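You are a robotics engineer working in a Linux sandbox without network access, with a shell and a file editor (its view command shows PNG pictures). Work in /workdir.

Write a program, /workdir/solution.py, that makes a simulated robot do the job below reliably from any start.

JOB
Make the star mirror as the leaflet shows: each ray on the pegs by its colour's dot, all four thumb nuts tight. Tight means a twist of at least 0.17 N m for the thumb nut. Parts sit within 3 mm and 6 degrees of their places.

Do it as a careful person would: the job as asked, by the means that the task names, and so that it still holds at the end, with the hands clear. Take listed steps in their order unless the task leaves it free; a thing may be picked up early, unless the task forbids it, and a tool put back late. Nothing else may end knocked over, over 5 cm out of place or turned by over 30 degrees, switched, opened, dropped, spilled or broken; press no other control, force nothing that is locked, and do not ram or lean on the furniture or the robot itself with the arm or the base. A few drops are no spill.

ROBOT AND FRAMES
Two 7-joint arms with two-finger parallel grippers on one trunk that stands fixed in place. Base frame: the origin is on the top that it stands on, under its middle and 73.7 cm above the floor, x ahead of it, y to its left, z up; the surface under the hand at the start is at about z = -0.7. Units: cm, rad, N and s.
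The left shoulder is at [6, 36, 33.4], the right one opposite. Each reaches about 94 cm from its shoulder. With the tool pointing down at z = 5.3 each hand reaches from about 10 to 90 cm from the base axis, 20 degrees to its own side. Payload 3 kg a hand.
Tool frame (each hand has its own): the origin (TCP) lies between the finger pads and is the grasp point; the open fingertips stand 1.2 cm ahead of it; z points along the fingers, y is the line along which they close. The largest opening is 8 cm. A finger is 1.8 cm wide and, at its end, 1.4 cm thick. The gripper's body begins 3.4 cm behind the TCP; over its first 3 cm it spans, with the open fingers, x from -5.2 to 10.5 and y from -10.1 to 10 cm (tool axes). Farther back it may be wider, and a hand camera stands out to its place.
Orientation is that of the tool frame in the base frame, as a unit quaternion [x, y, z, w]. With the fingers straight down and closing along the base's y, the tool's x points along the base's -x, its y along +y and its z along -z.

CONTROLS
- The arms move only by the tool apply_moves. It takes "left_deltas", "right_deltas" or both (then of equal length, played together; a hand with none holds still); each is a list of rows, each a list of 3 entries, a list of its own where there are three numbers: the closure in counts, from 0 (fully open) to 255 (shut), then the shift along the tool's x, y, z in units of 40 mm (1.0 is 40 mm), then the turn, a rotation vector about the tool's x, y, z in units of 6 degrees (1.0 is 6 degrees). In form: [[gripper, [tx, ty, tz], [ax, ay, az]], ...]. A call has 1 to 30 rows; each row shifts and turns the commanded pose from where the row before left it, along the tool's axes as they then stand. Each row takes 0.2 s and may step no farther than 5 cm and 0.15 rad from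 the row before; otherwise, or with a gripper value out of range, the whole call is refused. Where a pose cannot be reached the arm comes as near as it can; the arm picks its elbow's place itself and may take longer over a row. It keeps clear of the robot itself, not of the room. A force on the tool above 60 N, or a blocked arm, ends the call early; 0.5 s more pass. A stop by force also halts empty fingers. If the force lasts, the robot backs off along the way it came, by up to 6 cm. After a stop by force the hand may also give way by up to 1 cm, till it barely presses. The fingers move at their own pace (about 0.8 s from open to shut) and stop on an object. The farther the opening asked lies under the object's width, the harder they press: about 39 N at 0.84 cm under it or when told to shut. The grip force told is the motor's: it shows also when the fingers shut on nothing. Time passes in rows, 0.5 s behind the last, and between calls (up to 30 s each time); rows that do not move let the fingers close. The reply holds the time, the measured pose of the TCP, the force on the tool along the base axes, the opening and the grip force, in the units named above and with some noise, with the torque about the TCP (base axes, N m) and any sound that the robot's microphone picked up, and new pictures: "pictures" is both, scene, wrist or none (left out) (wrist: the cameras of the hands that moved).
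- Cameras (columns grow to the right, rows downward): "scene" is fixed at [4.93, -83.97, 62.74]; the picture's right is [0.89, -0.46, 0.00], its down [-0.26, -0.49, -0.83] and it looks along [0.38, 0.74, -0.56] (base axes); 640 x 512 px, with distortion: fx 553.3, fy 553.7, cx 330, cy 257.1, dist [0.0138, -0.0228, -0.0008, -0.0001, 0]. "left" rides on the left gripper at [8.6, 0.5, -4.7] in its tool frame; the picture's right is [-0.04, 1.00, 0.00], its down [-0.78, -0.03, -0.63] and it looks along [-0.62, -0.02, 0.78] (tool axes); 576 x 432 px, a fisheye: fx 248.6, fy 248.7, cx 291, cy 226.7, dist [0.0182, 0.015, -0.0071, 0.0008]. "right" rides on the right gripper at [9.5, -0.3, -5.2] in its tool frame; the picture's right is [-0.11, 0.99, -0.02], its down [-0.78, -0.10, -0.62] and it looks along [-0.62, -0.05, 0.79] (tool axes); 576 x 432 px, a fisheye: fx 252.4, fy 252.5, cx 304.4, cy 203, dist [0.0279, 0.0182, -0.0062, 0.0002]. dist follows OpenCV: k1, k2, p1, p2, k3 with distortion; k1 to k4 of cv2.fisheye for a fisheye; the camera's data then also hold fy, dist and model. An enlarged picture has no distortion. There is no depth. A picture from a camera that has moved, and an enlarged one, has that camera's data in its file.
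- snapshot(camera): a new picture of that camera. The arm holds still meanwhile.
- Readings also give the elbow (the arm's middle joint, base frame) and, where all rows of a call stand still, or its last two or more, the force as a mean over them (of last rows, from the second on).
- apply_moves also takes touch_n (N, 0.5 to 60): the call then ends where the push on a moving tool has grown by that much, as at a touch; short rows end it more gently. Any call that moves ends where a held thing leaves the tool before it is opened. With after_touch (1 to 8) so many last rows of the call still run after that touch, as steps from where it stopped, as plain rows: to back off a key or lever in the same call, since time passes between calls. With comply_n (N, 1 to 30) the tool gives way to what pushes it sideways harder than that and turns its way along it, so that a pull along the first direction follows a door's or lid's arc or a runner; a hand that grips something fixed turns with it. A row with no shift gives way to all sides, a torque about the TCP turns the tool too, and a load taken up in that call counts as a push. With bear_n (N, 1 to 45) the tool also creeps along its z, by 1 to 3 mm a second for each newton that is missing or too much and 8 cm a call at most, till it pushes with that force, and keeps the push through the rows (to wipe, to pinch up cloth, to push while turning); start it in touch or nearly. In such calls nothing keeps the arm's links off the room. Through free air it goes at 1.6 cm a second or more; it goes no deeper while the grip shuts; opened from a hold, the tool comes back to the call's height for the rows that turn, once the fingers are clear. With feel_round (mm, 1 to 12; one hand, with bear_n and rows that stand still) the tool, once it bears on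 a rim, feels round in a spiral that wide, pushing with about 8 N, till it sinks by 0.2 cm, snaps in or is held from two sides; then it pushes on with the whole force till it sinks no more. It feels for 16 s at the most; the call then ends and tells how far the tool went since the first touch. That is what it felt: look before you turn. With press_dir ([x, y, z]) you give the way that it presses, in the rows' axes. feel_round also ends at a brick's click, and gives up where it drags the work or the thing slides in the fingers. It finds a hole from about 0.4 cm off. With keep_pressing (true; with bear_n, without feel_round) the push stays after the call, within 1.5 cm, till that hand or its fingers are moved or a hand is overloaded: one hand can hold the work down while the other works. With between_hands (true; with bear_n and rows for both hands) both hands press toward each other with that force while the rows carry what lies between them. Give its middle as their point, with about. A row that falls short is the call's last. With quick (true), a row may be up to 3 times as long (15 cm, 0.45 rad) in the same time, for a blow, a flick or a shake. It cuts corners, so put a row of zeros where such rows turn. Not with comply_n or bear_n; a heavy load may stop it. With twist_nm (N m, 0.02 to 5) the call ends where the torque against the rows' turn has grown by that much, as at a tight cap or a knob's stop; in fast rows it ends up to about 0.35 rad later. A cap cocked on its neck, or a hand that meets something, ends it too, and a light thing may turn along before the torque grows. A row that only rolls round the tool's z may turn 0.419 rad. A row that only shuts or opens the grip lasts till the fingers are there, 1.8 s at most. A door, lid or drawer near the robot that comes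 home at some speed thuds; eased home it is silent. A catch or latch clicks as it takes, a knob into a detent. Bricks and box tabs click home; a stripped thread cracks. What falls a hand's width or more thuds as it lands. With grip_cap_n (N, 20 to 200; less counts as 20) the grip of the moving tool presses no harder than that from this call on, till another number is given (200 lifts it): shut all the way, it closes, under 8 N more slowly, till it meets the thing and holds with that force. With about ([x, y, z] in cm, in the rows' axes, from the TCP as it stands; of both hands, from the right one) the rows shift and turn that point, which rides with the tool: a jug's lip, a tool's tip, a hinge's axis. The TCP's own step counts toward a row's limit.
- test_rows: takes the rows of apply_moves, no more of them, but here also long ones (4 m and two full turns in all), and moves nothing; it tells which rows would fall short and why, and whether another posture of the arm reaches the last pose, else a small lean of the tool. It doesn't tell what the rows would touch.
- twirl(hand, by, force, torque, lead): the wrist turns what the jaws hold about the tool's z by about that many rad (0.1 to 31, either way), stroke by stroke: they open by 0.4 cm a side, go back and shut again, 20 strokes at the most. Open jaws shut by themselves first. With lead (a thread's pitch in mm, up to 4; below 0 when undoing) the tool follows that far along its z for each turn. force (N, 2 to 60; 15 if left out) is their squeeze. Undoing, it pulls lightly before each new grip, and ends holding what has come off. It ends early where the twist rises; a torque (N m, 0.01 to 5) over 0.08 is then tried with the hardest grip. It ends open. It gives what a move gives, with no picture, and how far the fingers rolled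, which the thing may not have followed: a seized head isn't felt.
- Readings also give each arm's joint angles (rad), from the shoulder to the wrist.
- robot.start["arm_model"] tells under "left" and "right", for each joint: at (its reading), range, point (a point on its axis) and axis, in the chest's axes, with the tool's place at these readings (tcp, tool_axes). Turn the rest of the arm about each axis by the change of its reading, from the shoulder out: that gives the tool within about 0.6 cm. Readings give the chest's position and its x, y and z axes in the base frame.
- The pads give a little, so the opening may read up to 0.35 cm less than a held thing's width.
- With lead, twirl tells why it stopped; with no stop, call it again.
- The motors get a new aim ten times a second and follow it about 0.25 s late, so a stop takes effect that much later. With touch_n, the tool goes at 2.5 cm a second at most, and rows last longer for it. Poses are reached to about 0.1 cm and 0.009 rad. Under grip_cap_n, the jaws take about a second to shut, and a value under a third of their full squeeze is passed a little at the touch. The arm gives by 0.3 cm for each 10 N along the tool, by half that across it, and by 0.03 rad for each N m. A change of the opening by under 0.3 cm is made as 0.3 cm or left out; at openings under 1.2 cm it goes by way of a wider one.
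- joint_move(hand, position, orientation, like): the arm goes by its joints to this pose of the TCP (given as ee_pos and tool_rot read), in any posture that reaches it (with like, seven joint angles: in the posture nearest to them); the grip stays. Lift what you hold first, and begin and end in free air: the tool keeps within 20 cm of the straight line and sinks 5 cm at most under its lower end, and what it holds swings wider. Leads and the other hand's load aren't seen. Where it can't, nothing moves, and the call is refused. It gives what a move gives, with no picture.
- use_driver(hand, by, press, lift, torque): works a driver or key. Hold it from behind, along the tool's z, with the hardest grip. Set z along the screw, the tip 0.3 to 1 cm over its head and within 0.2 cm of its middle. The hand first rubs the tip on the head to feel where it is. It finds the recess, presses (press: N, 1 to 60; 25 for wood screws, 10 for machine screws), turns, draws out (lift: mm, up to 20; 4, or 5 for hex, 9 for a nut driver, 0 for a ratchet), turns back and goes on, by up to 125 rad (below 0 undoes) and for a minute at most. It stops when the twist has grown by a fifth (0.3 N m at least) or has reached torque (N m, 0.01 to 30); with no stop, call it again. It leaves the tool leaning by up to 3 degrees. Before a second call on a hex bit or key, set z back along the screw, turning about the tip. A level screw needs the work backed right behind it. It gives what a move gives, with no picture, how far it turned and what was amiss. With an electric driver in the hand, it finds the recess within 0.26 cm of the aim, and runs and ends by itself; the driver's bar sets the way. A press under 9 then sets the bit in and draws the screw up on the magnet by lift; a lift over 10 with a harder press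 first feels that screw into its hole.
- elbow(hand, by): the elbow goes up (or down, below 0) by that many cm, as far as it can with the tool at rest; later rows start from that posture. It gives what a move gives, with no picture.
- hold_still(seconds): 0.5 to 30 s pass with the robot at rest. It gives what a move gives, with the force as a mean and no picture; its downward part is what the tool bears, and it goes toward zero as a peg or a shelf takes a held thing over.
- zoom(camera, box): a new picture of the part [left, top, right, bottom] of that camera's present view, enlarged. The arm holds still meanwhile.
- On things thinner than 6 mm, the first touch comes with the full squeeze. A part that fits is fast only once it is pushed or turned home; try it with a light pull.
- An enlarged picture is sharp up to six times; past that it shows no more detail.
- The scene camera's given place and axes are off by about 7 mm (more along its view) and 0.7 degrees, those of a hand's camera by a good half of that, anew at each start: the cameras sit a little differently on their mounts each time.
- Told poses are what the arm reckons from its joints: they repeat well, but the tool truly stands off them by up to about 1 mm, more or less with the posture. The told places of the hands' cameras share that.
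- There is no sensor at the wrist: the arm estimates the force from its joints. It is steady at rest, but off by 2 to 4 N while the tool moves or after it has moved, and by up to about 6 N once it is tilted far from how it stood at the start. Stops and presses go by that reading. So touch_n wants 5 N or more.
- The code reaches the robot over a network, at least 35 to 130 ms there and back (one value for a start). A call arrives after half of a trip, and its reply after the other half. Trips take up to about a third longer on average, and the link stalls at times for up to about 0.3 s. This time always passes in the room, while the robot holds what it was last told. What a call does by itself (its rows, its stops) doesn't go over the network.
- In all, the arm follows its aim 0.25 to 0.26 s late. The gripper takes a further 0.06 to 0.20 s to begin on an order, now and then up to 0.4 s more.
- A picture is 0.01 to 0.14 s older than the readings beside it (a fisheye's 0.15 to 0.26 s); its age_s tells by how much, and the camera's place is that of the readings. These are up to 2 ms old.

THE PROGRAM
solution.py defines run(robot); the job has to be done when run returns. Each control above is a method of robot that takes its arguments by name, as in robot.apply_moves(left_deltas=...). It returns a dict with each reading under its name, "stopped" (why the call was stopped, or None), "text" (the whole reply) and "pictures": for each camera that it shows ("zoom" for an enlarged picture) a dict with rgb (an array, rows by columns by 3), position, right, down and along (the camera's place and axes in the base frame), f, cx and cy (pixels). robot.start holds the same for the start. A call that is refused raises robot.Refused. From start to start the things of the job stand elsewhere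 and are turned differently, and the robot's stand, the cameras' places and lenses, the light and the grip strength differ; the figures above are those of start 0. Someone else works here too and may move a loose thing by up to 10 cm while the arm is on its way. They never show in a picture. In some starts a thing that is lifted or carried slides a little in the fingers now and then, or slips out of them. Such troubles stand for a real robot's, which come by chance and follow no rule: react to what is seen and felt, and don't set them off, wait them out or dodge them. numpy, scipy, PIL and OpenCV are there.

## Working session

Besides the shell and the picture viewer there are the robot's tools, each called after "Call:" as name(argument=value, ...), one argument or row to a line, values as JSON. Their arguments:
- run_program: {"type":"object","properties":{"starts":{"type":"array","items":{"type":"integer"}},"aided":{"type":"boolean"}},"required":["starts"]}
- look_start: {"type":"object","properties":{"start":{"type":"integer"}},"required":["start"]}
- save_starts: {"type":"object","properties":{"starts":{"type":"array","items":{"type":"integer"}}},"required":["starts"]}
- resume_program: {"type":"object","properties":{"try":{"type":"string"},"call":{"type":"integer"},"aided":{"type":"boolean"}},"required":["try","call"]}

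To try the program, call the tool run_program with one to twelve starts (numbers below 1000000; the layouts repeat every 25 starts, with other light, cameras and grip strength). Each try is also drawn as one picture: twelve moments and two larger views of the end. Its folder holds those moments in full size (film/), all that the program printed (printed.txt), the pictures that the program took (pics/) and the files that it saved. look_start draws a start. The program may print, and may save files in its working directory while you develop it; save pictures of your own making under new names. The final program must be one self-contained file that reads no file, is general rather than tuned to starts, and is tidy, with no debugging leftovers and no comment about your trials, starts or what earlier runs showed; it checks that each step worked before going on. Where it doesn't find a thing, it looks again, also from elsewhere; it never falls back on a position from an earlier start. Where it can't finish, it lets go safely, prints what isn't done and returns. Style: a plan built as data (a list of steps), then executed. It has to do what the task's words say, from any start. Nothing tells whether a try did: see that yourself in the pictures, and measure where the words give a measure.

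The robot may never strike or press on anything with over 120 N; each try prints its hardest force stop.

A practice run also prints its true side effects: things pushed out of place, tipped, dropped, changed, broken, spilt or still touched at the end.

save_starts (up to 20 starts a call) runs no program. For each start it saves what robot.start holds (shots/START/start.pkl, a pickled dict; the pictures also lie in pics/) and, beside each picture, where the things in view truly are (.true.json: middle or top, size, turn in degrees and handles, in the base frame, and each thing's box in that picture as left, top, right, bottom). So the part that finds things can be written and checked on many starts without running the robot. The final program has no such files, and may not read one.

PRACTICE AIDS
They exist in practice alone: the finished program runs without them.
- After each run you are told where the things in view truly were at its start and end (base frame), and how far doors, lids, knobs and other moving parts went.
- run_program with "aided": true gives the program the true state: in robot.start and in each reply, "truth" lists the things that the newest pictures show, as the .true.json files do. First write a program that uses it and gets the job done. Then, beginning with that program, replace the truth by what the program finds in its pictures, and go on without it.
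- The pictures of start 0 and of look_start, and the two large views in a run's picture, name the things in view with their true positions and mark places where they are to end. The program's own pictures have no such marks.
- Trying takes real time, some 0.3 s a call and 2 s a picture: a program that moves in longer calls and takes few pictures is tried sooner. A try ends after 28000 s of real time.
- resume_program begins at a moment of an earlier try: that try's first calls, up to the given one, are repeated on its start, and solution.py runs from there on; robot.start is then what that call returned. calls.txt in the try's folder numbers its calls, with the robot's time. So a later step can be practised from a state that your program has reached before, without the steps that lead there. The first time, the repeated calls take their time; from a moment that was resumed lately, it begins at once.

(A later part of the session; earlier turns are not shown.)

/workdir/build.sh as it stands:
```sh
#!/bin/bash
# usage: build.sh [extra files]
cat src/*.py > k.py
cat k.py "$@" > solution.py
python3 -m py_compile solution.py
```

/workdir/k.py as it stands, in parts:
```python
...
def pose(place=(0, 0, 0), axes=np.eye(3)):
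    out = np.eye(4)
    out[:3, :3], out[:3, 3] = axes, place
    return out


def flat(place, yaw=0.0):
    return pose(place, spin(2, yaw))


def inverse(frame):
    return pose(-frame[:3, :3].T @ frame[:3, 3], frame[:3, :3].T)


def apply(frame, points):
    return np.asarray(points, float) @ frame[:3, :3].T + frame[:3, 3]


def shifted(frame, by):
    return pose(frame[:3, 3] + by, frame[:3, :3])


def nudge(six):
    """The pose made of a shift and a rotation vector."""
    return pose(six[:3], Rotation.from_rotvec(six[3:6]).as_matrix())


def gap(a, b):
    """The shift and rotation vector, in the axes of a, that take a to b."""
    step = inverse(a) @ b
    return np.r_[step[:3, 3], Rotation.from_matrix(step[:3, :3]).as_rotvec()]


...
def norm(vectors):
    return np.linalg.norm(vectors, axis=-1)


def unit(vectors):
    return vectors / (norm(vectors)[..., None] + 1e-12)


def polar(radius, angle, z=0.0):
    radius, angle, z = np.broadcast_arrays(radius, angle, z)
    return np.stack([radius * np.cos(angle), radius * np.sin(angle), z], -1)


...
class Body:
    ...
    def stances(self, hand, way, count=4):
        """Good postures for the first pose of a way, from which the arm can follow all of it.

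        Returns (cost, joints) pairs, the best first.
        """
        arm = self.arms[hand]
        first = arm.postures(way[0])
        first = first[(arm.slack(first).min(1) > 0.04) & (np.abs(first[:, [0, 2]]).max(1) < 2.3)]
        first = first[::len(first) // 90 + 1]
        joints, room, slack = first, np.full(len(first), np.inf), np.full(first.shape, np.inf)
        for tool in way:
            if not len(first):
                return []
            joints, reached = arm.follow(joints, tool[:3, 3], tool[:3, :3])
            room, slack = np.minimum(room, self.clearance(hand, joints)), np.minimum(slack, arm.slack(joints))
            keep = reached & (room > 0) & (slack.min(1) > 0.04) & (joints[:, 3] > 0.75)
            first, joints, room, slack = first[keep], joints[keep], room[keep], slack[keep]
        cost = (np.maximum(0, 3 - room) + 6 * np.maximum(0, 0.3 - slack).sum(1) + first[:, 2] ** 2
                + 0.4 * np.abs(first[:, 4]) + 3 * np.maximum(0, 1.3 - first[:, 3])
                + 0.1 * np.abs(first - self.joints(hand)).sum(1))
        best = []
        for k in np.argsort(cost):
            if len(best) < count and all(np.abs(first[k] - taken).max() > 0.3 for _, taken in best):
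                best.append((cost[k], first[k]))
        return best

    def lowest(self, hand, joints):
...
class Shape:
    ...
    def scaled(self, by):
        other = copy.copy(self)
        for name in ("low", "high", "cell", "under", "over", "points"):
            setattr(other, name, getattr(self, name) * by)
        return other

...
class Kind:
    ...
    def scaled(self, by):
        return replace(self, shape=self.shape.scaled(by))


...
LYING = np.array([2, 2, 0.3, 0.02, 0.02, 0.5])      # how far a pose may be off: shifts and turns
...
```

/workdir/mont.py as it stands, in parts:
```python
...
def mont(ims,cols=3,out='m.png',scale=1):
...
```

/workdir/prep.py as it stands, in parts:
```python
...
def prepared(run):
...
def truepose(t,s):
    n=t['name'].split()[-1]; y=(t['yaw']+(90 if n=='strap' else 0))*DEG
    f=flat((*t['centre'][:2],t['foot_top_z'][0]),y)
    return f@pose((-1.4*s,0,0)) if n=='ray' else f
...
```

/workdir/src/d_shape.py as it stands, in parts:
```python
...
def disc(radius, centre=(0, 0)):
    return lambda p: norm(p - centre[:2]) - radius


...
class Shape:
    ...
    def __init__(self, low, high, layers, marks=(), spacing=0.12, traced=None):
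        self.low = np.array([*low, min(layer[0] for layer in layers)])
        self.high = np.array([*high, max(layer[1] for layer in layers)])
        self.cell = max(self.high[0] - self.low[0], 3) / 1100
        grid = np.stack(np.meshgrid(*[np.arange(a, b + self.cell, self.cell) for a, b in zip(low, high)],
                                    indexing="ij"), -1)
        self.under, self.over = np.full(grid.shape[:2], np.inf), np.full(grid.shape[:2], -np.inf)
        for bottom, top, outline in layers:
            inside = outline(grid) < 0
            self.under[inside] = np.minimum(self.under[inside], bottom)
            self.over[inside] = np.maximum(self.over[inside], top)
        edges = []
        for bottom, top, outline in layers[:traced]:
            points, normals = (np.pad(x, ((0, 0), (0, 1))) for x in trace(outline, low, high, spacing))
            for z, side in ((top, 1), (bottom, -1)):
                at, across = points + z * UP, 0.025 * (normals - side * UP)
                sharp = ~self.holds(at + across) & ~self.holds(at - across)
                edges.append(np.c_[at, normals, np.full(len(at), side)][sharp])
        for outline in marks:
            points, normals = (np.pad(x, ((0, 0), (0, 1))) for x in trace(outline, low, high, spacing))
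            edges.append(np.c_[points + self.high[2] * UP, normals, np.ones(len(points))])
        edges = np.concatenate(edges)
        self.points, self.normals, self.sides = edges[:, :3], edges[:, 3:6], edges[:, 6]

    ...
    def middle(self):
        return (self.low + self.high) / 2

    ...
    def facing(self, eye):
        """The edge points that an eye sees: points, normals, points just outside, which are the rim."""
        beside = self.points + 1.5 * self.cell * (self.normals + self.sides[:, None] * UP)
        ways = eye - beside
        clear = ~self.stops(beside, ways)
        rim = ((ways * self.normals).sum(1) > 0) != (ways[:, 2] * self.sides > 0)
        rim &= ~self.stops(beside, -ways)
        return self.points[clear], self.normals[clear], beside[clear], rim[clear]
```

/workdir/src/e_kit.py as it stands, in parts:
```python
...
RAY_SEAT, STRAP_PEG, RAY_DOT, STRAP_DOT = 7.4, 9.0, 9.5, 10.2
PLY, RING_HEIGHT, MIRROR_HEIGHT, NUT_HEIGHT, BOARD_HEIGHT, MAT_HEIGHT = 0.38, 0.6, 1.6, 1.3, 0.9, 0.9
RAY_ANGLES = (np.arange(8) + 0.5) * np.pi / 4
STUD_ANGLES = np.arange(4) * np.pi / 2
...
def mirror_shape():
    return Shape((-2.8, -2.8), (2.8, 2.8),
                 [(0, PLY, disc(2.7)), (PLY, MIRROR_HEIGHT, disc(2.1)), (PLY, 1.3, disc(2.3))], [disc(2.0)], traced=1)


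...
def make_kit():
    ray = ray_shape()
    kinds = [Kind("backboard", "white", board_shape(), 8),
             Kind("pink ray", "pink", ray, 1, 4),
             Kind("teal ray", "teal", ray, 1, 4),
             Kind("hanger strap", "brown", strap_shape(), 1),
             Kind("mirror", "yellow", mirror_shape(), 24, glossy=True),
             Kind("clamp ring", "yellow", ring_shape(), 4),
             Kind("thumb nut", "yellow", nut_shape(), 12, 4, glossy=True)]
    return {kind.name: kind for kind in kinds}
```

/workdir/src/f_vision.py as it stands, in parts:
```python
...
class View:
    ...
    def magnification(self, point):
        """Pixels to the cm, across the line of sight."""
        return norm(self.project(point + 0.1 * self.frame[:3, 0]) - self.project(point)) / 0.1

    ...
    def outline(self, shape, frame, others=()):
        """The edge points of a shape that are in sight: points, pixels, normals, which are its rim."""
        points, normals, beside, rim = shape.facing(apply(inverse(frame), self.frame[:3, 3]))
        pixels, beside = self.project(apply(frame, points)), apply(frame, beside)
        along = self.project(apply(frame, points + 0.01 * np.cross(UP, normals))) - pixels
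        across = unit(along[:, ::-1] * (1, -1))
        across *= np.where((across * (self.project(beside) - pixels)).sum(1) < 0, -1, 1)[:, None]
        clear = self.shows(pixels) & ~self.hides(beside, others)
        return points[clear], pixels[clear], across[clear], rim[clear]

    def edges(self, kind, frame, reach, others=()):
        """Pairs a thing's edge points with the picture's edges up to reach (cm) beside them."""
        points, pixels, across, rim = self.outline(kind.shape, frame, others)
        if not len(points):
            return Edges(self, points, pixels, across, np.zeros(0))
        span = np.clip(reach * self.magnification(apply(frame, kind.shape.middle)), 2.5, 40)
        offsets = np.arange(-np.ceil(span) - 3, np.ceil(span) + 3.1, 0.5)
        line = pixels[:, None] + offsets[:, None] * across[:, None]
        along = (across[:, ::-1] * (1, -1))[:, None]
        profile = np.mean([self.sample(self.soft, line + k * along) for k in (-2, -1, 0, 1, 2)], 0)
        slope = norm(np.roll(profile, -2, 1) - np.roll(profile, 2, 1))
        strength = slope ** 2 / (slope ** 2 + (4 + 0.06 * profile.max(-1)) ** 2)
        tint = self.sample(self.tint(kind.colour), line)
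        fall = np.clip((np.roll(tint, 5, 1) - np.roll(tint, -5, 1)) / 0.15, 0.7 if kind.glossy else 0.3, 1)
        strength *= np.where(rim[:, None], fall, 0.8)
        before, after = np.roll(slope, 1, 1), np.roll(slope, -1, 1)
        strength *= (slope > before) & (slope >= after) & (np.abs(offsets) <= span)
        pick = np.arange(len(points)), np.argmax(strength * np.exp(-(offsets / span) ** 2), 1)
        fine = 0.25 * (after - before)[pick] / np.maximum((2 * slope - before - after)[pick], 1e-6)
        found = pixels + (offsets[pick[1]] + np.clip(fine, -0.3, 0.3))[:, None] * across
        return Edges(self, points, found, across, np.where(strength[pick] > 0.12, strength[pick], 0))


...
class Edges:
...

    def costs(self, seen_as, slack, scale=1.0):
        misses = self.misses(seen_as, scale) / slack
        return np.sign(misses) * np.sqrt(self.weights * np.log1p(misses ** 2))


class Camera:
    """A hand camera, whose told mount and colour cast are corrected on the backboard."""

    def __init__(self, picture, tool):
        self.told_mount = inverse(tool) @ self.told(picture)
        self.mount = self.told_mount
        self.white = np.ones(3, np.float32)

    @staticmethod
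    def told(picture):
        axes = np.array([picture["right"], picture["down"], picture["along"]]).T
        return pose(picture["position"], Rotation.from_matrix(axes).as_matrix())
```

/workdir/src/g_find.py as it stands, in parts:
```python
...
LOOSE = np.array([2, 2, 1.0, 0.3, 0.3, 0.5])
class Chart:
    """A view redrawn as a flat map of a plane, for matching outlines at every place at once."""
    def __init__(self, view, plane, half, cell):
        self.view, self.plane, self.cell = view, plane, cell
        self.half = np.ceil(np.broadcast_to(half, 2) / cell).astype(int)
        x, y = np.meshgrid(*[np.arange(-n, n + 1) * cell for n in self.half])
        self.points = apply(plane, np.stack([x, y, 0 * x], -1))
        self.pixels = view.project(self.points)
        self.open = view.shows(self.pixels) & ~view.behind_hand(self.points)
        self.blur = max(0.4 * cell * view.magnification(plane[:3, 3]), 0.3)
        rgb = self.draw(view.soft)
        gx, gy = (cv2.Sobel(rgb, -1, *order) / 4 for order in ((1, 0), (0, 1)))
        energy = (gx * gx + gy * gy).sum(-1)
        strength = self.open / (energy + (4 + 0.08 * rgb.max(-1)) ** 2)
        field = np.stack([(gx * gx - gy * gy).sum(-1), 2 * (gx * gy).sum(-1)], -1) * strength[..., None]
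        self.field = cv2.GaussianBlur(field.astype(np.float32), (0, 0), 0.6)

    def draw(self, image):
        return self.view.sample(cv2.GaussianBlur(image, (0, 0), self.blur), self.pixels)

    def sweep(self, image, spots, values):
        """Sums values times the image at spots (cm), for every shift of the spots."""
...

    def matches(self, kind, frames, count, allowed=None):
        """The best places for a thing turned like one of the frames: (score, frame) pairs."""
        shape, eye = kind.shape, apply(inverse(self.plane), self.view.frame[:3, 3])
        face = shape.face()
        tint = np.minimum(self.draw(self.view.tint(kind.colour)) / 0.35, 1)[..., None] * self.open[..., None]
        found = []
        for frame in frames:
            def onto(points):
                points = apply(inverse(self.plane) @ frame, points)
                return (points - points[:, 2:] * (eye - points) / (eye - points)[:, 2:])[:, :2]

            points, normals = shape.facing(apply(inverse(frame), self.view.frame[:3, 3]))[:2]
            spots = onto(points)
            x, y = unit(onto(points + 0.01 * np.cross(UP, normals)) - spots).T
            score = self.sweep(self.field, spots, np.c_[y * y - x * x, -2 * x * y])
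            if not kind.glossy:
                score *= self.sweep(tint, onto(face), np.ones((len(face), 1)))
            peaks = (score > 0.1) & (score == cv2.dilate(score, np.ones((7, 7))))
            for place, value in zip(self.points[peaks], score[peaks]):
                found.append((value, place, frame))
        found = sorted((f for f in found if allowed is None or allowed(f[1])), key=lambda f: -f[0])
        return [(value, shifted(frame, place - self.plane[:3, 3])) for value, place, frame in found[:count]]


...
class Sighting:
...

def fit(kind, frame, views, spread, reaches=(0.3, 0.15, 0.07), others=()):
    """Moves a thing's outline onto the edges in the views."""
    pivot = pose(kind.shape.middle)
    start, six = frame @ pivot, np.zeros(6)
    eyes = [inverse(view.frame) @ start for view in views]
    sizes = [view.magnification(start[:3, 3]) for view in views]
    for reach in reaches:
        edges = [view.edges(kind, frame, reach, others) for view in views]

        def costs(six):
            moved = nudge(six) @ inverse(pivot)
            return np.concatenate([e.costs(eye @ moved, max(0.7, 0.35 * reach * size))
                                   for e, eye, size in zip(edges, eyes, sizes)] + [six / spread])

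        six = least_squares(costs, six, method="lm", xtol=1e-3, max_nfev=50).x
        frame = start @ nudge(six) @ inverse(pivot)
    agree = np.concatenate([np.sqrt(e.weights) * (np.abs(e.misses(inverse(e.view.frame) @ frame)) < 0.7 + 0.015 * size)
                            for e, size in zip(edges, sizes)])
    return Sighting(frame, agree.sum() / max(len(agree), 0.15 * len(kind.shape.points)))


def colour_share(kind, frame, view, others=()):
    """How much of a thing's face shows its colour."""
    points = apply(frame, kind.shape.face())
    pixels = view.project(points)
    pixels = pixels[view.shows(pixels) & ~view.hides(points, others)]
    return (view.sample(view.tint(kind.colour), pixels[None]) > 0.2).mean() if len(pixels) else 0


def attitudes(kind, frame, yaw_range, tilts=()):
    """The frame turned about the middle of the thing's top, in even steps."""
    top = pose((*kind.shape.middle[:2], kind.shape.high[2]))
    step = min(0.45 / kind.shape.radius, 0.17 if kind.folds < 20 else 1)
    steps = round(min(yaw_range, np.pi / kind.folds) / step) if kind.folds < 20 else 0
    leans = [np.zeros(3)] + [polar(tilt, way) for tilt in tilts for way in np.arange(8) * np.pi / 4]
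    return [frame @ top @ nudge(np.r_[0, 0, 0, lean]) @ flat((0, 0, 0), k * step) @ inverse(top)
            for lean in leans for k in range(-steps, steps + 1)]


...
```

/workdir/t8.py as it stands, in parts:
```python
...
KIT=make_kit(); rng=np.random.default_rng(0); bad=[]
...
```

View /workdir/m.png

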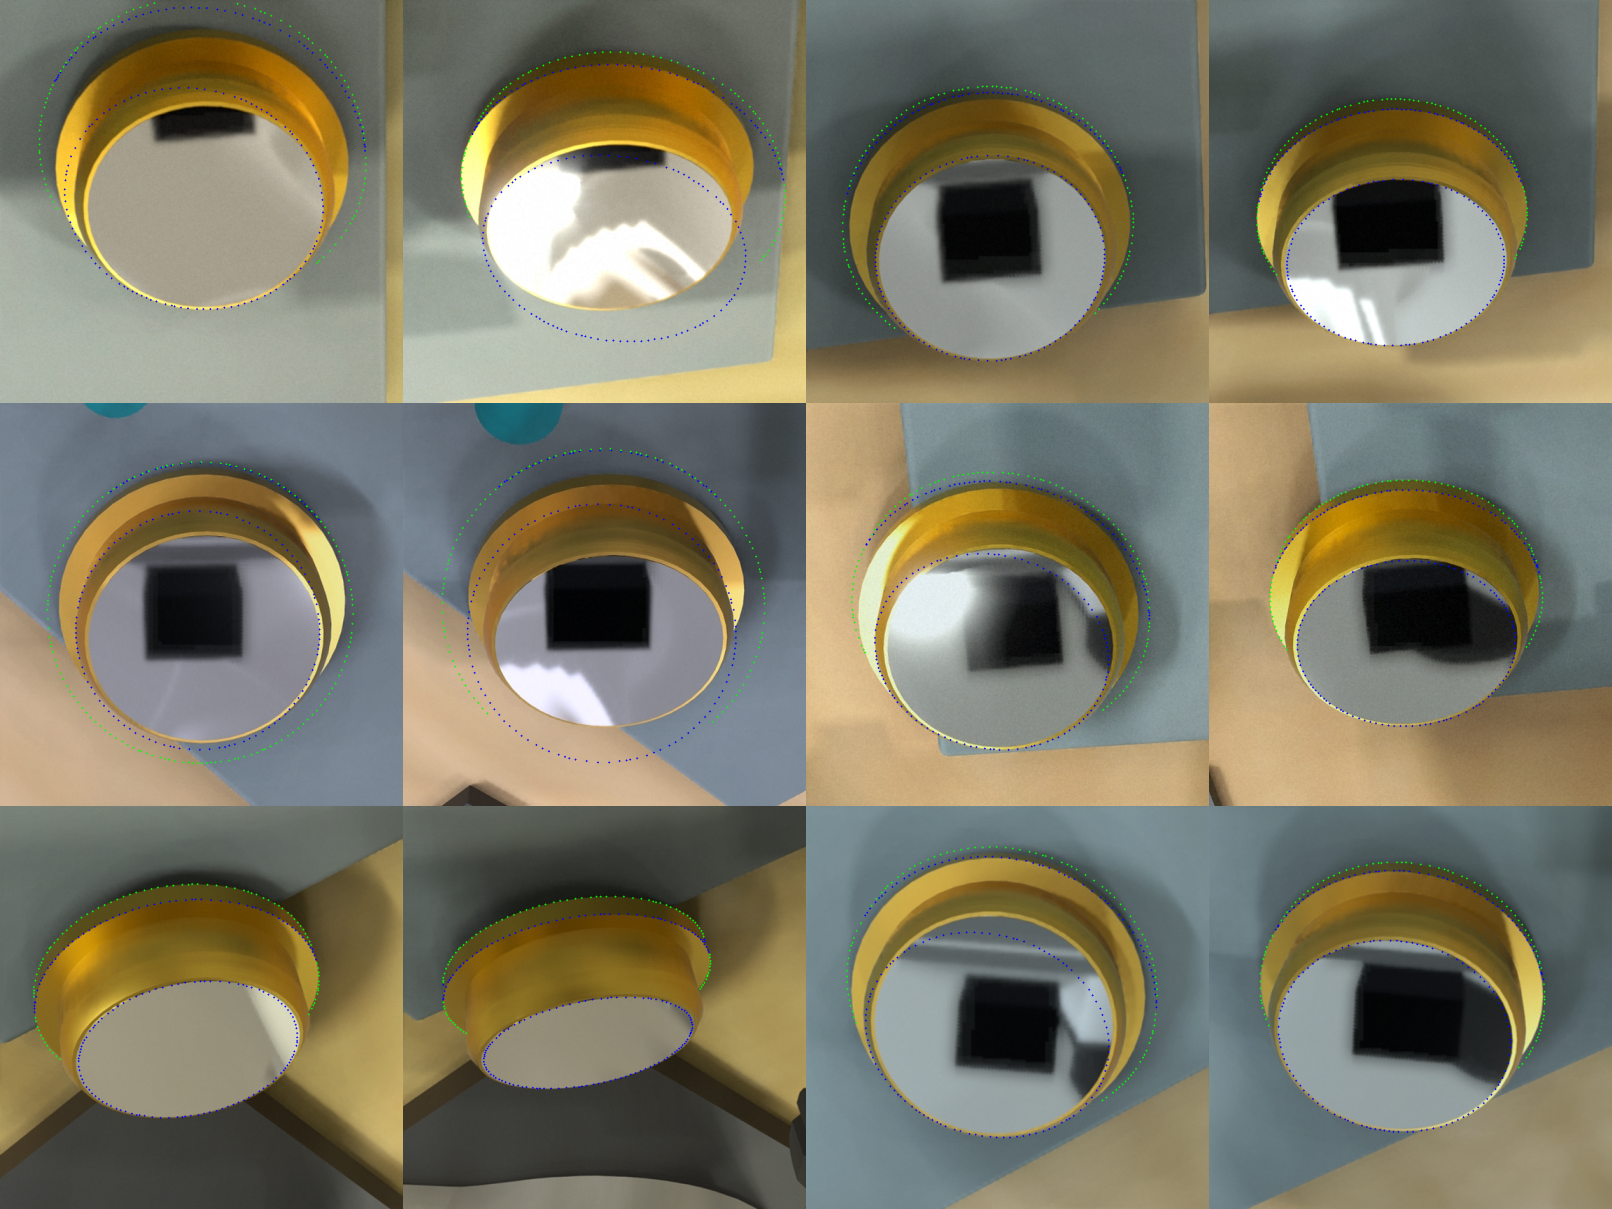

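```bash
cd /workdir && python3 - <<'E'
import re
def sub(p,*pairs):
    s=open(p).read()
    for a,b in pairs:
        assert a in s,(p,a); s=s.replace(a,b)
    open(p,'w').write(s)
open('ed.py','w').write('''def sub(p,*pairs):
    s=open(p).read()
    for a,b in pairs:
        assert a in s,(p,a); s=s.replace(a,b)
    open(p,'w').write(s)
def span(p,a,b,new):
    s=open(p).read(); i=s.index(a); j=s.index(b,i+1) if b else len(s)
    open(p,'w').write(s[:i]+new+s[j:])
''')
from ed import *
sub('src/e_kit.py',("[disc(2.0)]","[disc(2.03)]"),("0.6, 1.6, 1.3","0.6, 1.62, 1.3"))
sub('src/d_shape.py',("np.full(len(at), side)][sharp])","np.full((len(at), 2), (side, 0))][sharp])"),("normals, np.ones(len(points))])","normals, np.ones((len(points), 2))])"),
("self.points, self.normals, self.sides = edges[:, :3], edges[:, 3:6], edges[:, 6]","self.points, self.normals, self.sides, self.marked = edges[:, :3], edges[:, 3:6], edges[:, 6], edges[:, 7] > 0"),
('"""The edge points that an eye sees: points, normals, points just outside, which are the rim."""','''"""The edge points that an eye sees, their normals, points just outside them, and their fades.

        A fade is 1 where the solid's colour ends at the edge, -1 where it begins, else 0.
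        """'''),
("beside[clear], rim[clear]","beside[clear], np.where(self.marked, -1, rim)[clear]"))
sub('src/f_vision.py',("normals, which are its rim.","normals and fades."),("beside, rim = shape","beside, fades = shape"),("across[clear], rim[clear]","across[clear], fades[clear]"),("across, rim = self","across, fades = self"),
('''        fall = np.clip((np.roll(tint, 5, 1) - np.roll(tint, -5, 1)) / 0.15, 0.7 if kind.glossy else 0.3, 1)
        strength *= np.where(rim[:, None], fall, 0.8)
''','''        fading = fades[:, None] * (np.roll(tint, 5, 1) - np.roll(tint, -5, 1)) / 0.15
        strength *= np.where(fades[:, None], np.clip(fading, 0.45 if kind.glossy else 0.3, 1), 0.8)
'''))
sub('src/g_find.py',('''        self.field = cv2.GaussianBlur(field.astype(np.float32), (0, 0), 0.6)
''','''        self.grain = cv2.GaussianBlur(field.astype(np.float32), (0, 0), 0.6)
'''),
('''        tint = np.minimum(self.draw(self.view.tint(kind.colour)) / 0.35, 1)[..., None] * self.open[..., None]
''','''        tint = self.draw(self.view.tint(kind.colour))
        rise = np.stack([cv2.Sobel(tint, -1, *order) / 4 for order in ((1, 0), (0, 1))], -1)
        rise *= (self.open / np.hypot(norm(rise), 0.1))[..., None]
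        tint = (np.minimum(tint / 0.35, 1) * self.open)[..., None]
'''),
('''            points, normals = shape.facing(apply(inverse(frame), self.view.frame[:3, 3]))[:2]
''','''            points, normals, _, fades = shape.facing(apply(inverse(frame), self.view.frame[:3, 3]))
'''),
('''            score = self.sweep(self.field, spots, np.c_[y * y - x * x, -2 * x * y])
''','''            score = 0.6 * (self.sweep(self.grain, spots, np.c_[y * y - x * x, -2 * x * y])
                           + np.maximum(self.sweep(rise, spots, np.c_[-y * fades, x * fades]), 0))
'''))
span('src/g_find.py','def fit(','def colour_share','''def solve(edges, misses, start, spread, slack):
    """The unknowns that best bring edges onto their matches, heedless of those over slack pixels off."""
    unknowns, trust = np.array(start), np.concatenate([e.weights for e in edges])
    for _ in range(2):
        off = misses(unknowns)
        rates = np.stack([(misses(unknowns + step) - off) / 1e-4 for step in 1e-4 * np.eye(len(start))], 1)
        step = np.zeros(len(start))
        for _ in range(6):
            weighed = rates.T * trust / (slack ** 2 + (off + rates @ step) ** 2)
            step = -np.linalg.solve(weighed @ rates + np.diag(spread ** -2), weighed @ off + unknowns / spread ** 2)
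        unknowns += step
    return unknowns


def fit(kind, frame, view, spread, reaches, others=()):
    """Moves a thing's outline onto the edges in a view."""
    pivot = pose(kind.shape.middle)
    start, six = frame @ pivot, np.zeros(6)
    eye, size = inverse(view.frame) @ start, view.magnification(start[:3, 3])

    def misses(six):
        return edges.misses(eye @ nudge(six) @ inverse(pivot))

    for reach in reaches:
        edges = view.edges(kind, frame, reach, others)
        six = solve([edges], misses, six, spread, max(0.7, 0.35 * reach * size))
        frame = start @ nudge(six) @ inverse(pivot)
    agree = np.sqrt(edges.weights) * (np.abs(misses(six)) < 0.7 + 0.015 * size)
    return Sighting(frame, agree.sum() / max(len(agree), 0.15 * len(kind.shape.points)))


''')
span('src/g_find.py','def attitudes(',None,'''def crown(kind):
    """The middle of a thing's top, in its own frame."""
    return np.array([*kind.shape.middle[:2], kind.shape.high[2]])


def attitudes(kind, frame, yaw_range, tilt=0.0):
    """The frame turned about the thing's crown in even steps, and tilted to all sides."""
    top, step = pose(crown(kind)), min(0.45 / kind.shape.radius, 0.18)
    steps = round(min(yaw_range, np.pi / kind.folds) / step)
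    leans = polar(tilt, np.arange(8 if tilt else 1) * np.pi / 4)
    return [frame @ top @ nudge(np.r_[0, 0, 0, lean]) @ flat((0, 0, 0), k * step) @ inverse(top)
            for lean in leans for k in range(-steps, steps + 1)]


def locate(kind, frame, view, within, yaw_range, spread=LOOSE, tilts=(), others=()):
    """Finds a thing that is within some cm and rad of a pose, or else tilted or off in depth."""
    cell = max(0.02 + 0.018 * kind.shape.radius, 1 / view.magnification(frame[:3, 3]))
    top = apply(frame, crown(kind))
    chart = Chart(view, pose(top), within + 1.3 * kind.shape.radius + kind.shape.high[2], cell)
    sight, best = unit(top - view.frame[:3, 3]), Sighting(frame, 0)
    guesses = [(0, 0)] + [(0, depth) for depth in (-0.7, 0.7) if tilts] + [(tilt, 0) for tilt in tilts]
    for tilt, depth in guesses:
        frames = attitudes(kind, shifted(frame, depth * sight), yaw_range, tilt)
        for _, start in chart.matches(kind, frames, 3, lambda place: norm(place - top) < within):
            sighting = fit(kind, start, view, spread, cell * np.array([4, 3, 2, 1.4, 1, 0.6]), others)
            if not kind.glossy:
                sighting.score *= min(1, colour_share(kind, sighting.frame, view, others) / 0.7)
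            best = max(best, sighting, key=lambda s: s.score)
            if best.score > SURE:
                return best
    return best


''')
sub('src/g_find.py',("LYING =","SURE = 0.8                                          # a score that needs no second guess\nLYING ="))
sub('src/e_kit.py',("mirror_shape(), 24","mirror_shape(), 48"))
span('src/f_vision.py','    def costs(','class Camera','\n')
E
./build.sh; python3 t8.py mirror nut ray strap ring
```

```text
runs/009_start10 nut [ 0.892  0.     0.     0.     0.     0.     0.     0.     0.461 -0.185  0.089] 18
runs/009_start5 mirror [ 0.811  0.148 -0.089  0.032 -0.033  0.331 -0.368 -9.542 -0.102  0.477  0.073] 0
runs/010_start25 mirror [ 0.466  0.558 -0.082 -0.055 -0.172  0.053  0.157  7.887 -0.057  0.792  0.495] 0
runs/010_start26 mirror [ 0.788  0.587  0.119  0.148 -0.252 -0.47   0.374  7.588 -0.062  0.619  0.482] 0
runs/010_start28 mirror [ 0.814  0.595 -0.12  -0.04  -0.23  -0.27  -0.297 -8.15  -0.063  0.658  0.266] 0
runs/010_start4 mirror [ 0.413  0.8    0.221 -0.049 -0.498  0.192  0.844 -7.074 -0.041  0.652  0.471] 0
runs/010_start7 mirror [  0.719   0.064   0.651  -0.473  -0.763   1.278  -1.602 -11.508  -0.657   4.53    0.439] 0
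runs/010_start9 mirror [ 0.529  0.796  0.17   0.21  -0.437 -0.426 -2.261 -6.28  -0.112  0.611  0.512] 0
mirror 10
[[  0.413   0.064  -0.12   -0.473  -0.763  -0.47   -2.261 -11.508  -0.657  -0.177   0.071]
 [  0.461   0.14   -0.092  -0.097  -0.525  -0.43   -1.668  -9.738  -0.166  -0.019   0.073]
 [  0.796   0.69    0.007  -0.018  -0.201   0.053  -0.161  -6.183  -0.059   0.615   0.352]
 [  0.859   0.808   0.264   0.154   0.002   0.425   0.421   7.618   0.762   1.166   0.497]
 [  0.912   0.885   0.651   0.21    0.03    1.278   0.844   7.887   0.894   4.53    0.512]]
nut 38
[[ 0.806  0.    -0.032 -0.046 -0.051 -0.149 -0.051 -0.053 -0.023 -0.185  0.084]
 [ 0.84   0.849 -0.017 -0.029 -0.037 -0.054 -0.027 -0.032  0.005  0.058  0.085]
 [ 0.889  0.901  0.004  0.003 -0.008  0.001  0.01   0.008  0.032  0.109  0.087]
 [ 0.913  0.932  0.022  0.016  0.021  0.054  0.059  0.057  0.06   0.151  0.089]
 [ 0.924  0.936  0.045  0.047  0.03   0.084  0.091  0.087  0.461  0.176  0.092]]
ray 40
[[ 0.812  0.83  -0.037 -0.084 -0.044 -0.247 -0.129 -0.04  -0.061  0.03   0.113]
 [ 0.821  0.844 -0.024 -0.03  -0.023 -0.175 -0.077 -0.032 -0.043  0.074  0.116]
 [ 0.847  0.886 -0.005  0.     0.006 -0.013 -0.013 -0.005 -0.009  0.161  0.12 ]
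 [ 0.882  0.918  0.021  0.017  0.028  0.184  0.085  0.019  0.04   0.299  0.137]
 [ 0.914  0.925  0.042  0.064  0.045  0.206  0.126  0.034  0.085  0.4    0.143]]
strap 10
[[ 0.892  0.874 -0.03  -0.038 -0.02  -0.16   0.003 -0.029 -0.049  0.022  0.6  ]
 [ 0.897  0.89  -0.02  -0.024 -0.016 -0.153  0.003 -0.021 -0.044  0.105  0.607]
 [ 0.904  0.903  0.001  0.001  0.007 -0.001  0.021 -0.008  0.01   0.204  0.633]
 [ 0.929  0.926  0.015  0.01   0.029  0.056  0.061 -0.001  0.067  0.401  0.647]
 [ 0.933  0.927  0.025  0.015  0.04   0.115  0.065  0.004  0.07   0.424  0.687]]
ring 10
[[ 0.902  0.908 -0.034 -0.019 -0.022 -0.012 -0.045 -0.023 -0.071  0.05   0.285]
 [ 0.907  0.909 -0.024 -0.006 -0.01  -0.008 -0.038 -0.019 -0.061  0.057  0.286]
 [ 0.918  0.919 -0.004  0.012 -0.002  0.006  0.004  0.008 -0.009  0.085  0.297]
 [ 0.923  0.925  0.013  0.023  0.031  0.028  0.051  0.029  0.017  0.137  0.313]
 [ 0.927  0.925  0.018  0.04   0.032  0.041  0.077  0.03   0.038  0.153  0.323]]
```

```bash
cd /workdir && cat > t9.py <<'E'
from t8 import *
ims=[]
for run in ['runs/009_start5','runs/010_start7','runs/010_start25']:
    L,cams,B,s=prepared(run)
    b=[e for e in L if e['tag']=='mirror'][1]; v=b['v']; f=truepose(b['true'],s); K=KIT['mirror'].scaled(s)
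    r=fit(K,f,v,LYING,(.1,.07,.05)); print(r.score,gap(f,r.frame))
    r2=fit(K,r.frame,v,LOOSE,.066*np.array([4,3,2,1.4,1,.6])); print(r2.score,gap(f,r2.frame))
    tp=apply(r.frame,crown(K)); c=Chart(v,pose(tp),5,.066)
    print([(round(a,2),gap(r.frame,g)[:2]) for a,g in c.matches(K,[r.frame],4)])
    E=v.edges(K,r.frame,.26); im=draw(v,K.shape,r.frame,z=1)
    for p,w in zip(E.pixels,E.weights):
        if w>0: cv2.circle(im,tuple(np.rint(p).astype(int)),1,(0,0,255),-1)
    ims+=[im,(v.tint('yellow')*255).astype('u1')]
mont(ims[::2]+ims[1::2],3,scale=.9)
E
python3 t9.py
```

```text
0.122610494 [-0.127 -0.052 -0.102  0.004  0.008  0.165]
0.16060014 [-0.119 -0.051 -0.097  0.003  0.008  0.006]
[(np.float32(0.77), array([ 0.066, -0.007])), (np.float32(0.28), array([-0.976,  0.177])), (np.float32(0.25), array([-1.362,  0.287])), (np.float32(0.16), array([-0.366, -0.888]))]
0.1550903 [ 0.047 -0.009 -0.023 -0.016 -0.002  0.167]
0.34198615 [ 0.217 -0.216 -0.221 -0.    -0.062  0.053]
[(np.float32(0.82), array([0., 0.])), (np.float32(0.28), array([ 0.699, -0.791])), (np.float32(0.13), array([-1.241,  1.105])), (np.float32(0.11), array([ 4.806, -0.158]))]
0.11694226 [-0.04  -0.068 -0.049 -0.01   0.01   0.19 ]
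0.5220015 [-0.049 -0.073 -0.06  -0.008  0.012  0.328]
[(np.float32(0.96), array([0., 0.])), (np.float32(0.24), array([-0.78 , -0.641])), (np.float32(0.22), array([-0.877, -0.319])), (np.float32(0.16), array([1.405, 0.451]))]
```

View /workdir/m.png

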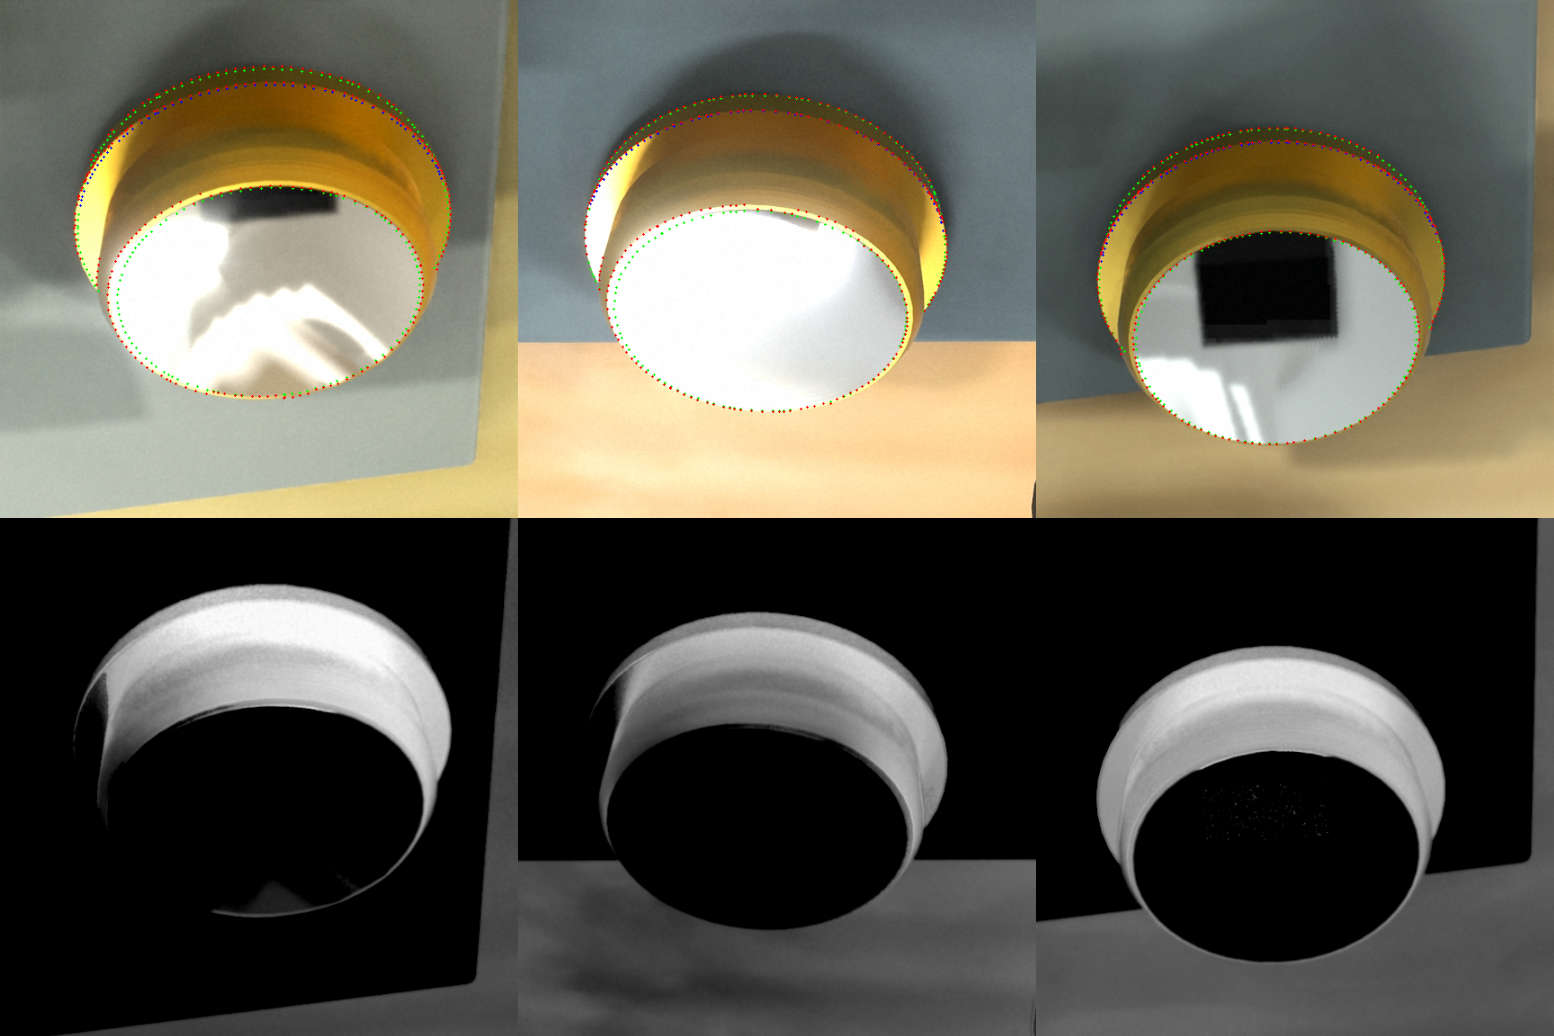

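```bash
cd /workdir && python3 - <<'E'
from ed import *
sub('src/e_kit.py',("mirror_shape(), 48","mirror_shape(), ROUND"),("RAY_ANGLES =","ROUND = 3600\nRAY_ANGLES ="),("[disc(2.03)]","[disc(2.04)]"))
sub('src/g_find.py',("    eye, size = inverse(view.frame) @ start, view.magnification(start[:3, 3])\n","    eye, size = inverse(view.frame) @ start, view.magnification(start[:3, 3])\n    spread = np.r_[spread[:5], min(spread[5], 1 / kind.folds)]\n"))
E
./build.sh; python3 t8.py mirror nut ring
```

```text
runs/009_start10 nut [ 0.89   0.563 -1.081  0.737 -0.117  5.91  41.48  -0.002  0.713 41.712  0.112] 18
mirror 10
[[ 0.704  0.753 -0.033 -0.041 -0.053 -0.279 -0.148 -0.    -0.07  -0.025  0.07 ]
 [ 0.829  0.756 -0.03  -0.015 -0.049 -0.153 -0.109 -0.    -0.011  0.104  0.071]
 [ 0.874  0.874 -0.     0.009 -0.006  0.066 -0.02   0.     0.014  0.376  0.074]
 [ 0.925  0.917  0.032  0.027  0.026  0.231  0.529  0.     0.785  0.554  0.117]
 [ 0.938  0.922  0.034  0.028  0.032  0.873  2.661  0.     0.927  0.819  0.444]]
nut 38
[[ 0.806  0.563 -1.081 -0.046 -0.117 -0.151 -0.054 -0.041 -0.023  0.002  0.081]
 [ 0.84   0.848 -0.02  -0.029 -0.038 -0.052 -0.029 -0.03   0.005  0.069  0.085]
 [ 0.889  0.901  0.004  0.004 -0.009 -0.     0.011  0.007  0.032  0.113  0.087]
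 [ 0.914  0.932  0.022  0.018  0.02   0.056  0.062  0.059  0.06   0.162  0.089]
 [ 0.923  0.936  0.045  0.737  0.03   5.91  41.48   0.089  0.713 41.712  0.112]]
ring 10
[[ 0.901  0.909 -0.034 -0.019 -0.022 -0.012 -0.045 -0.023 -0.071  0.05   0.292]
 [ 0.907  0.91  -0.024 -0.006 -0.01  -0.009 -0.039 -0.02  -0.061  0.057  0.293]
 [ 0.918  0.919 -0.004  0.012 -0.002  0.005  0.004  0.008 -0.009  0.085  0.298]
 [ 0.924  0.925  0.013  0.023  0.03   0.028  0.05   0.028  0.017  0.137  0.3  ]
 [ 0.927  0.926  0.018  0.04   0.032  0.043  0.079  0.03   0.038  0.153  0.307]]
```

```bash
cd /workdir && python3 - <<'E'
from ed import *
sub('src/g_find.py',("def attitudes(kind, frame, yaw_range, tilt=0.0):","def attitudes(kind, frame, cell, yaw_range, tilt=0.0):"),("min(0.45 / kind.shape.radius, 0.18)","4 * cell / kind.shape.radius"),("depth * sight), yaw_range","depth * sight), cell, yaw_range"),
("    return Sighting(frame, agree.sum()","    edge_on = unit(apply(inverse(frame), view.frame[:3, 3]))[2] < 0.25\n    return Sighting(frame, 0 if edge_on else agree.sum()"),
('''        return [(value, shifted(frame, place - self.plane[:3, 3])) for value, place, frame in found[:count]]
''','''        best = []
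        for value, place, frame in found:
            if len(best) < count and all(norm(place - taken) >= apart for _, taken, _ in best):
                best.append((value, place, frame))
        return [(value, shifted(frame, place - self.plane[:3, 3])) for value, place, frame in best]
'''),("count, allowed=None):","count, allowed, apart=0.0):"),
("            peaks = (score > 0.1) & (","            peaks = wanted & (score > 0.12) & ("),
("        found = []\n","        found, wanted = [], allowed(self.points)\n"),
("        found = sorted((f for f in found if allowed is None or allowed(f[1])), key=lambda f: -f[0])\n",""),
("for value, place, frame in found:","for value, place, frame in sorted(found, key=lambda f: -f[0]):"))
open('src/g_find.py','a').write('''def spot(kind, view, plane, half, allowed):
    """Likely places of things of a kind that lie on a plane: (score, frame) pairs."""
    cell = 0.06 + 0.035 * kind.shape.radius
    chart = Chart(view, plane @ pose(crown(kind)), half, cell)
    return chart.matches(kind, attitudes(kind, plane, cell, np.pi), kind.count + 2, allowed, 1.8)


''')
E
./build.sh; cat > t10.py <<'E'
from t8 import *
for run in RUNS:
    L,cams,B,s=prepared(run); T=L[-1]['truth']; print(run)
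    for name,K in list(KIT.items())[1:]:
        K=K.scaled(s); t=time.time(); c=[]
        for k,e in enumerate([e for e in L if e['tag']=='look']):
            b=B[e['hand']]; y=(1 if e['hand']=='left' else -1)*(22,40)[k%2]
            c+=spot(K,e['v'],b@pose((0,y,-1.2 if K.glossy else -.5)),22,lambda p:apply(inverse(b),p)[...,0]<17)
        c.sort(key=lambda x:-x[0]); keep=[]
        for a,f in c:
            p=apply(f,crown(K))
            if all(norm(p-q)>max(1.8,.6*K.shape.radius) for _,q in keep): keep.append((a,p))
        tt=[x['centre'][:2] for x in T if x['name'].split()[-1]==name.split()[-1]]
        print('  ',name,round(time.time()-t,1),' '.join(('%.2f' if norm(np.array(tt)-p[:2]).min()<1 else '(%.2f)')%a for a,p in keep[:K.count+3]),end=';')
    print()
E
python3 t10.py
```

```text
runs/009_start10
   pink ray 1.2 0.73 0.70 0.68 0.65;   teal ray 1.2 0.67 0.62 0.55 0.55 (0.19) (0.17) (0.17);   hanger strap 1.1 0.74 (0.43) (0.39) (0.37);   mirror 0.3 (0.40) 0.36 (0.25) (0.25);   clamp ring 0.4 0.85 (0.12);   thumb nut 0.7 0.84 0.81 0.77 (0.61) 0.59 (0.31) (0.28);
runs/009_start5
   pink ray 1.2 0.70 0.68 0.63 0.55 (0.13) (0.12);   teal ray 1.2 0.70 0.69 0.68 0.57 (0.16) (0.14) (0.14);   hanger strap 1.2 0.54 (0.16) (0.15) (0.15);   mirror 0.3 0.97 (0.41) (0.24) (0.24);   clamp ring 0.4 0.86 (0.15);   thumb nut 0.7 0.88 0.87 0.82 0.81 (0.65) (0.30) (0.29);
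runs/010_start25
   pink ray 1.3 0.70 0.67 0.57 0.46 (0.14);   teal ray 1.3 0.70 0.65 0.65 0.48 (0.17) (0.16) (0.15);   hanger strap 1.2 0.66 (0.36) (0.33) (0.32);   mirror 0.3 0.91 (0.43) (0.21) (0.21);   clamp ring 0.4 0.86 (0.14) (0.14) (0.14);   thumb nut 0.7 0.89 0.87 0.77 (0.62) (0.33) (0.28) (0.28);
runs/010_start26
   pink ray 1.2 0.72 0.67 0.66 0.56 (0.13) (0.13);   teal ray 1.2 0.70 0.62 0.61 0.55 (0.15) (0.15) (0.14);   hanger strap 1.2 0.53 (0.36) (0.35) (0.35);   mirror 0.3 0.93 (0.41) (0.21) (0.21);   clamp ring 0.4 0.89 (0.13) (0.13);   thumb nut 0.7 0.86 0.86 0.73 0.72 (0.59) (0.27) (0.27);
runs/010_start28
   pink ray 1.2 0.70 0.67 0.55 0.53;   teal ray 1.2 0.71 0.70 0.69 0.54 (0.16) (0.14) (0.13);   hanger strap 1.2 0.75 (0.43) (0.41) (0.38);   mirror 0.3 0.84 (0.41) (0.22) (0.22);   clamp ring 0.4 0.85 (0.13) (0.13) (0.12);   thumb nut 0.8 0.86 0.77 0.75 0.69 (0.67) (0.30) (0.28);
runs/010_start36
   pink ray 1.2 0.65 0.56 0.56 0.51 (0.12);   teal ray 1.2 0.62 0.56 0.56 0.47 (0.17) (0.15) (0.14);   hanger strap 1.2 0.71 (0.17) (0.16) (0.16);   mirror 0.3 0.66 (0.41) (0.23) (0.22);   clamp ring 0.4 0.86 (0.14) (0.14);   thumb nut 0.7 0.85 0.82 0.77 0.70 (0.64) (0.32) (0.29);
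runs/010_start4
   pink ray 1.2 0.68 0.66 0.54 0.50 (0.13) (0.13) (0.13);   teal ray 1.2 0.65 0.61 0.60 0.57 (0.17) (0.15) (0.15);   hanger strap 1.1 0.54 (0.39) (0.37) (0.37);   mirror 0.3 0.97 (0.42) (0.21) (0.21);   clamp ring 0.4 0.86 (0.14) (0.13) (0.12);   thumb nut 0.7 0.87 0.87 0.85 0.71 (0.64) (0.29) (0.28);
runs/010_start7
   pink ray 1.3 0.72 0.71 0.70 0.58 (0.13) (0.12);   teal ray 1.2 0.72 0.70 0.70 0.62 (0.15) (0.14) (0.14);   hanger strap 1.1 0.66 (0.37) (0.36) (0.34);   mirror 0.3 0.56 (0.41) (0.25) (0.25);   clamp ring 0.4 0.86 (0.16) (0.15) (0.14);   thumb nut 0.7 0.84 0.84 0.80 0.75 (0.63) (0.34) (0.27);
runs/010_start8
   pink ray 1.2 0.68 0.65 0.59 0.58 (0.14);   teal ray 1.2 0.66 0.65 0.56 0.55 (0.15) (0.14) (0.14);   hanger strap 1.2 0.72 (0.33) (0.32) (0.32);   mirror 0.3 0.51 (0.40) (0.22) (0.21);   clamp ring 0.4 0.86;   thumb nut 0.7 0.84 0.81 0.81 0.78 (0.61) (0.32) (0.29);
runs/010_start9
   pink ray 1.3 0.71 0.61 0.57 0.49 (0.12);   teal ray 1.3 0.69 0.69 0.66 0.62 (0.15) (0.13) (0.13);   hanger strap 1.2 0.69 (0.30) (0.29) (0.28);   mirror 0.3 0.89 (0.42) (0.23) (0.22);   clamp ring 0.4 0.85;   thumb nut 0.8 0.88 0.87 0.86 0.80 (0.61) (0.28) (0.28);
```

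```bash
cd /workdir && cat > t11.py <<'E'
from t8 import *
ims=[]
for run in RUNS[:6]:
    L,cams,B,s=prepared(run); T=L[-1]['truth']; row=[]
    for e in [e for e in L if e['tag']=='look'][::2]:
        b=B[e['hand']]; y=(1 if e['hand']=='left' else -1)*28; F=b@flat((0,y*s,-.1),-np.pi/2)
        im=np.ascontiguousarray(np.clip(top(e['v'],F,15*s,.06*s),0,255).astype('u1')[...,::-1])[:500,:500].copy()
        for t in T:
            if t['name'].split()[-1] in('ray',):
                f=inverse(F)@truepose(t,s)
                for sg in(1,-1):
                    p=apply(f,[(-.9,.6*sg,0),(.9,.6*sg,0),(.9,2.5*sg,0),(-.9,2.5*sg,0)])[:,:2]/s
                    cv2.polylines(im,[np.rint((p*(1,-1)+15)/.06).astype(int)],True,(0,255,0))
        ims.append(im)
mont(ims,4,scale=.9)
E
python3 t11.py
```

```text
(no output)
```

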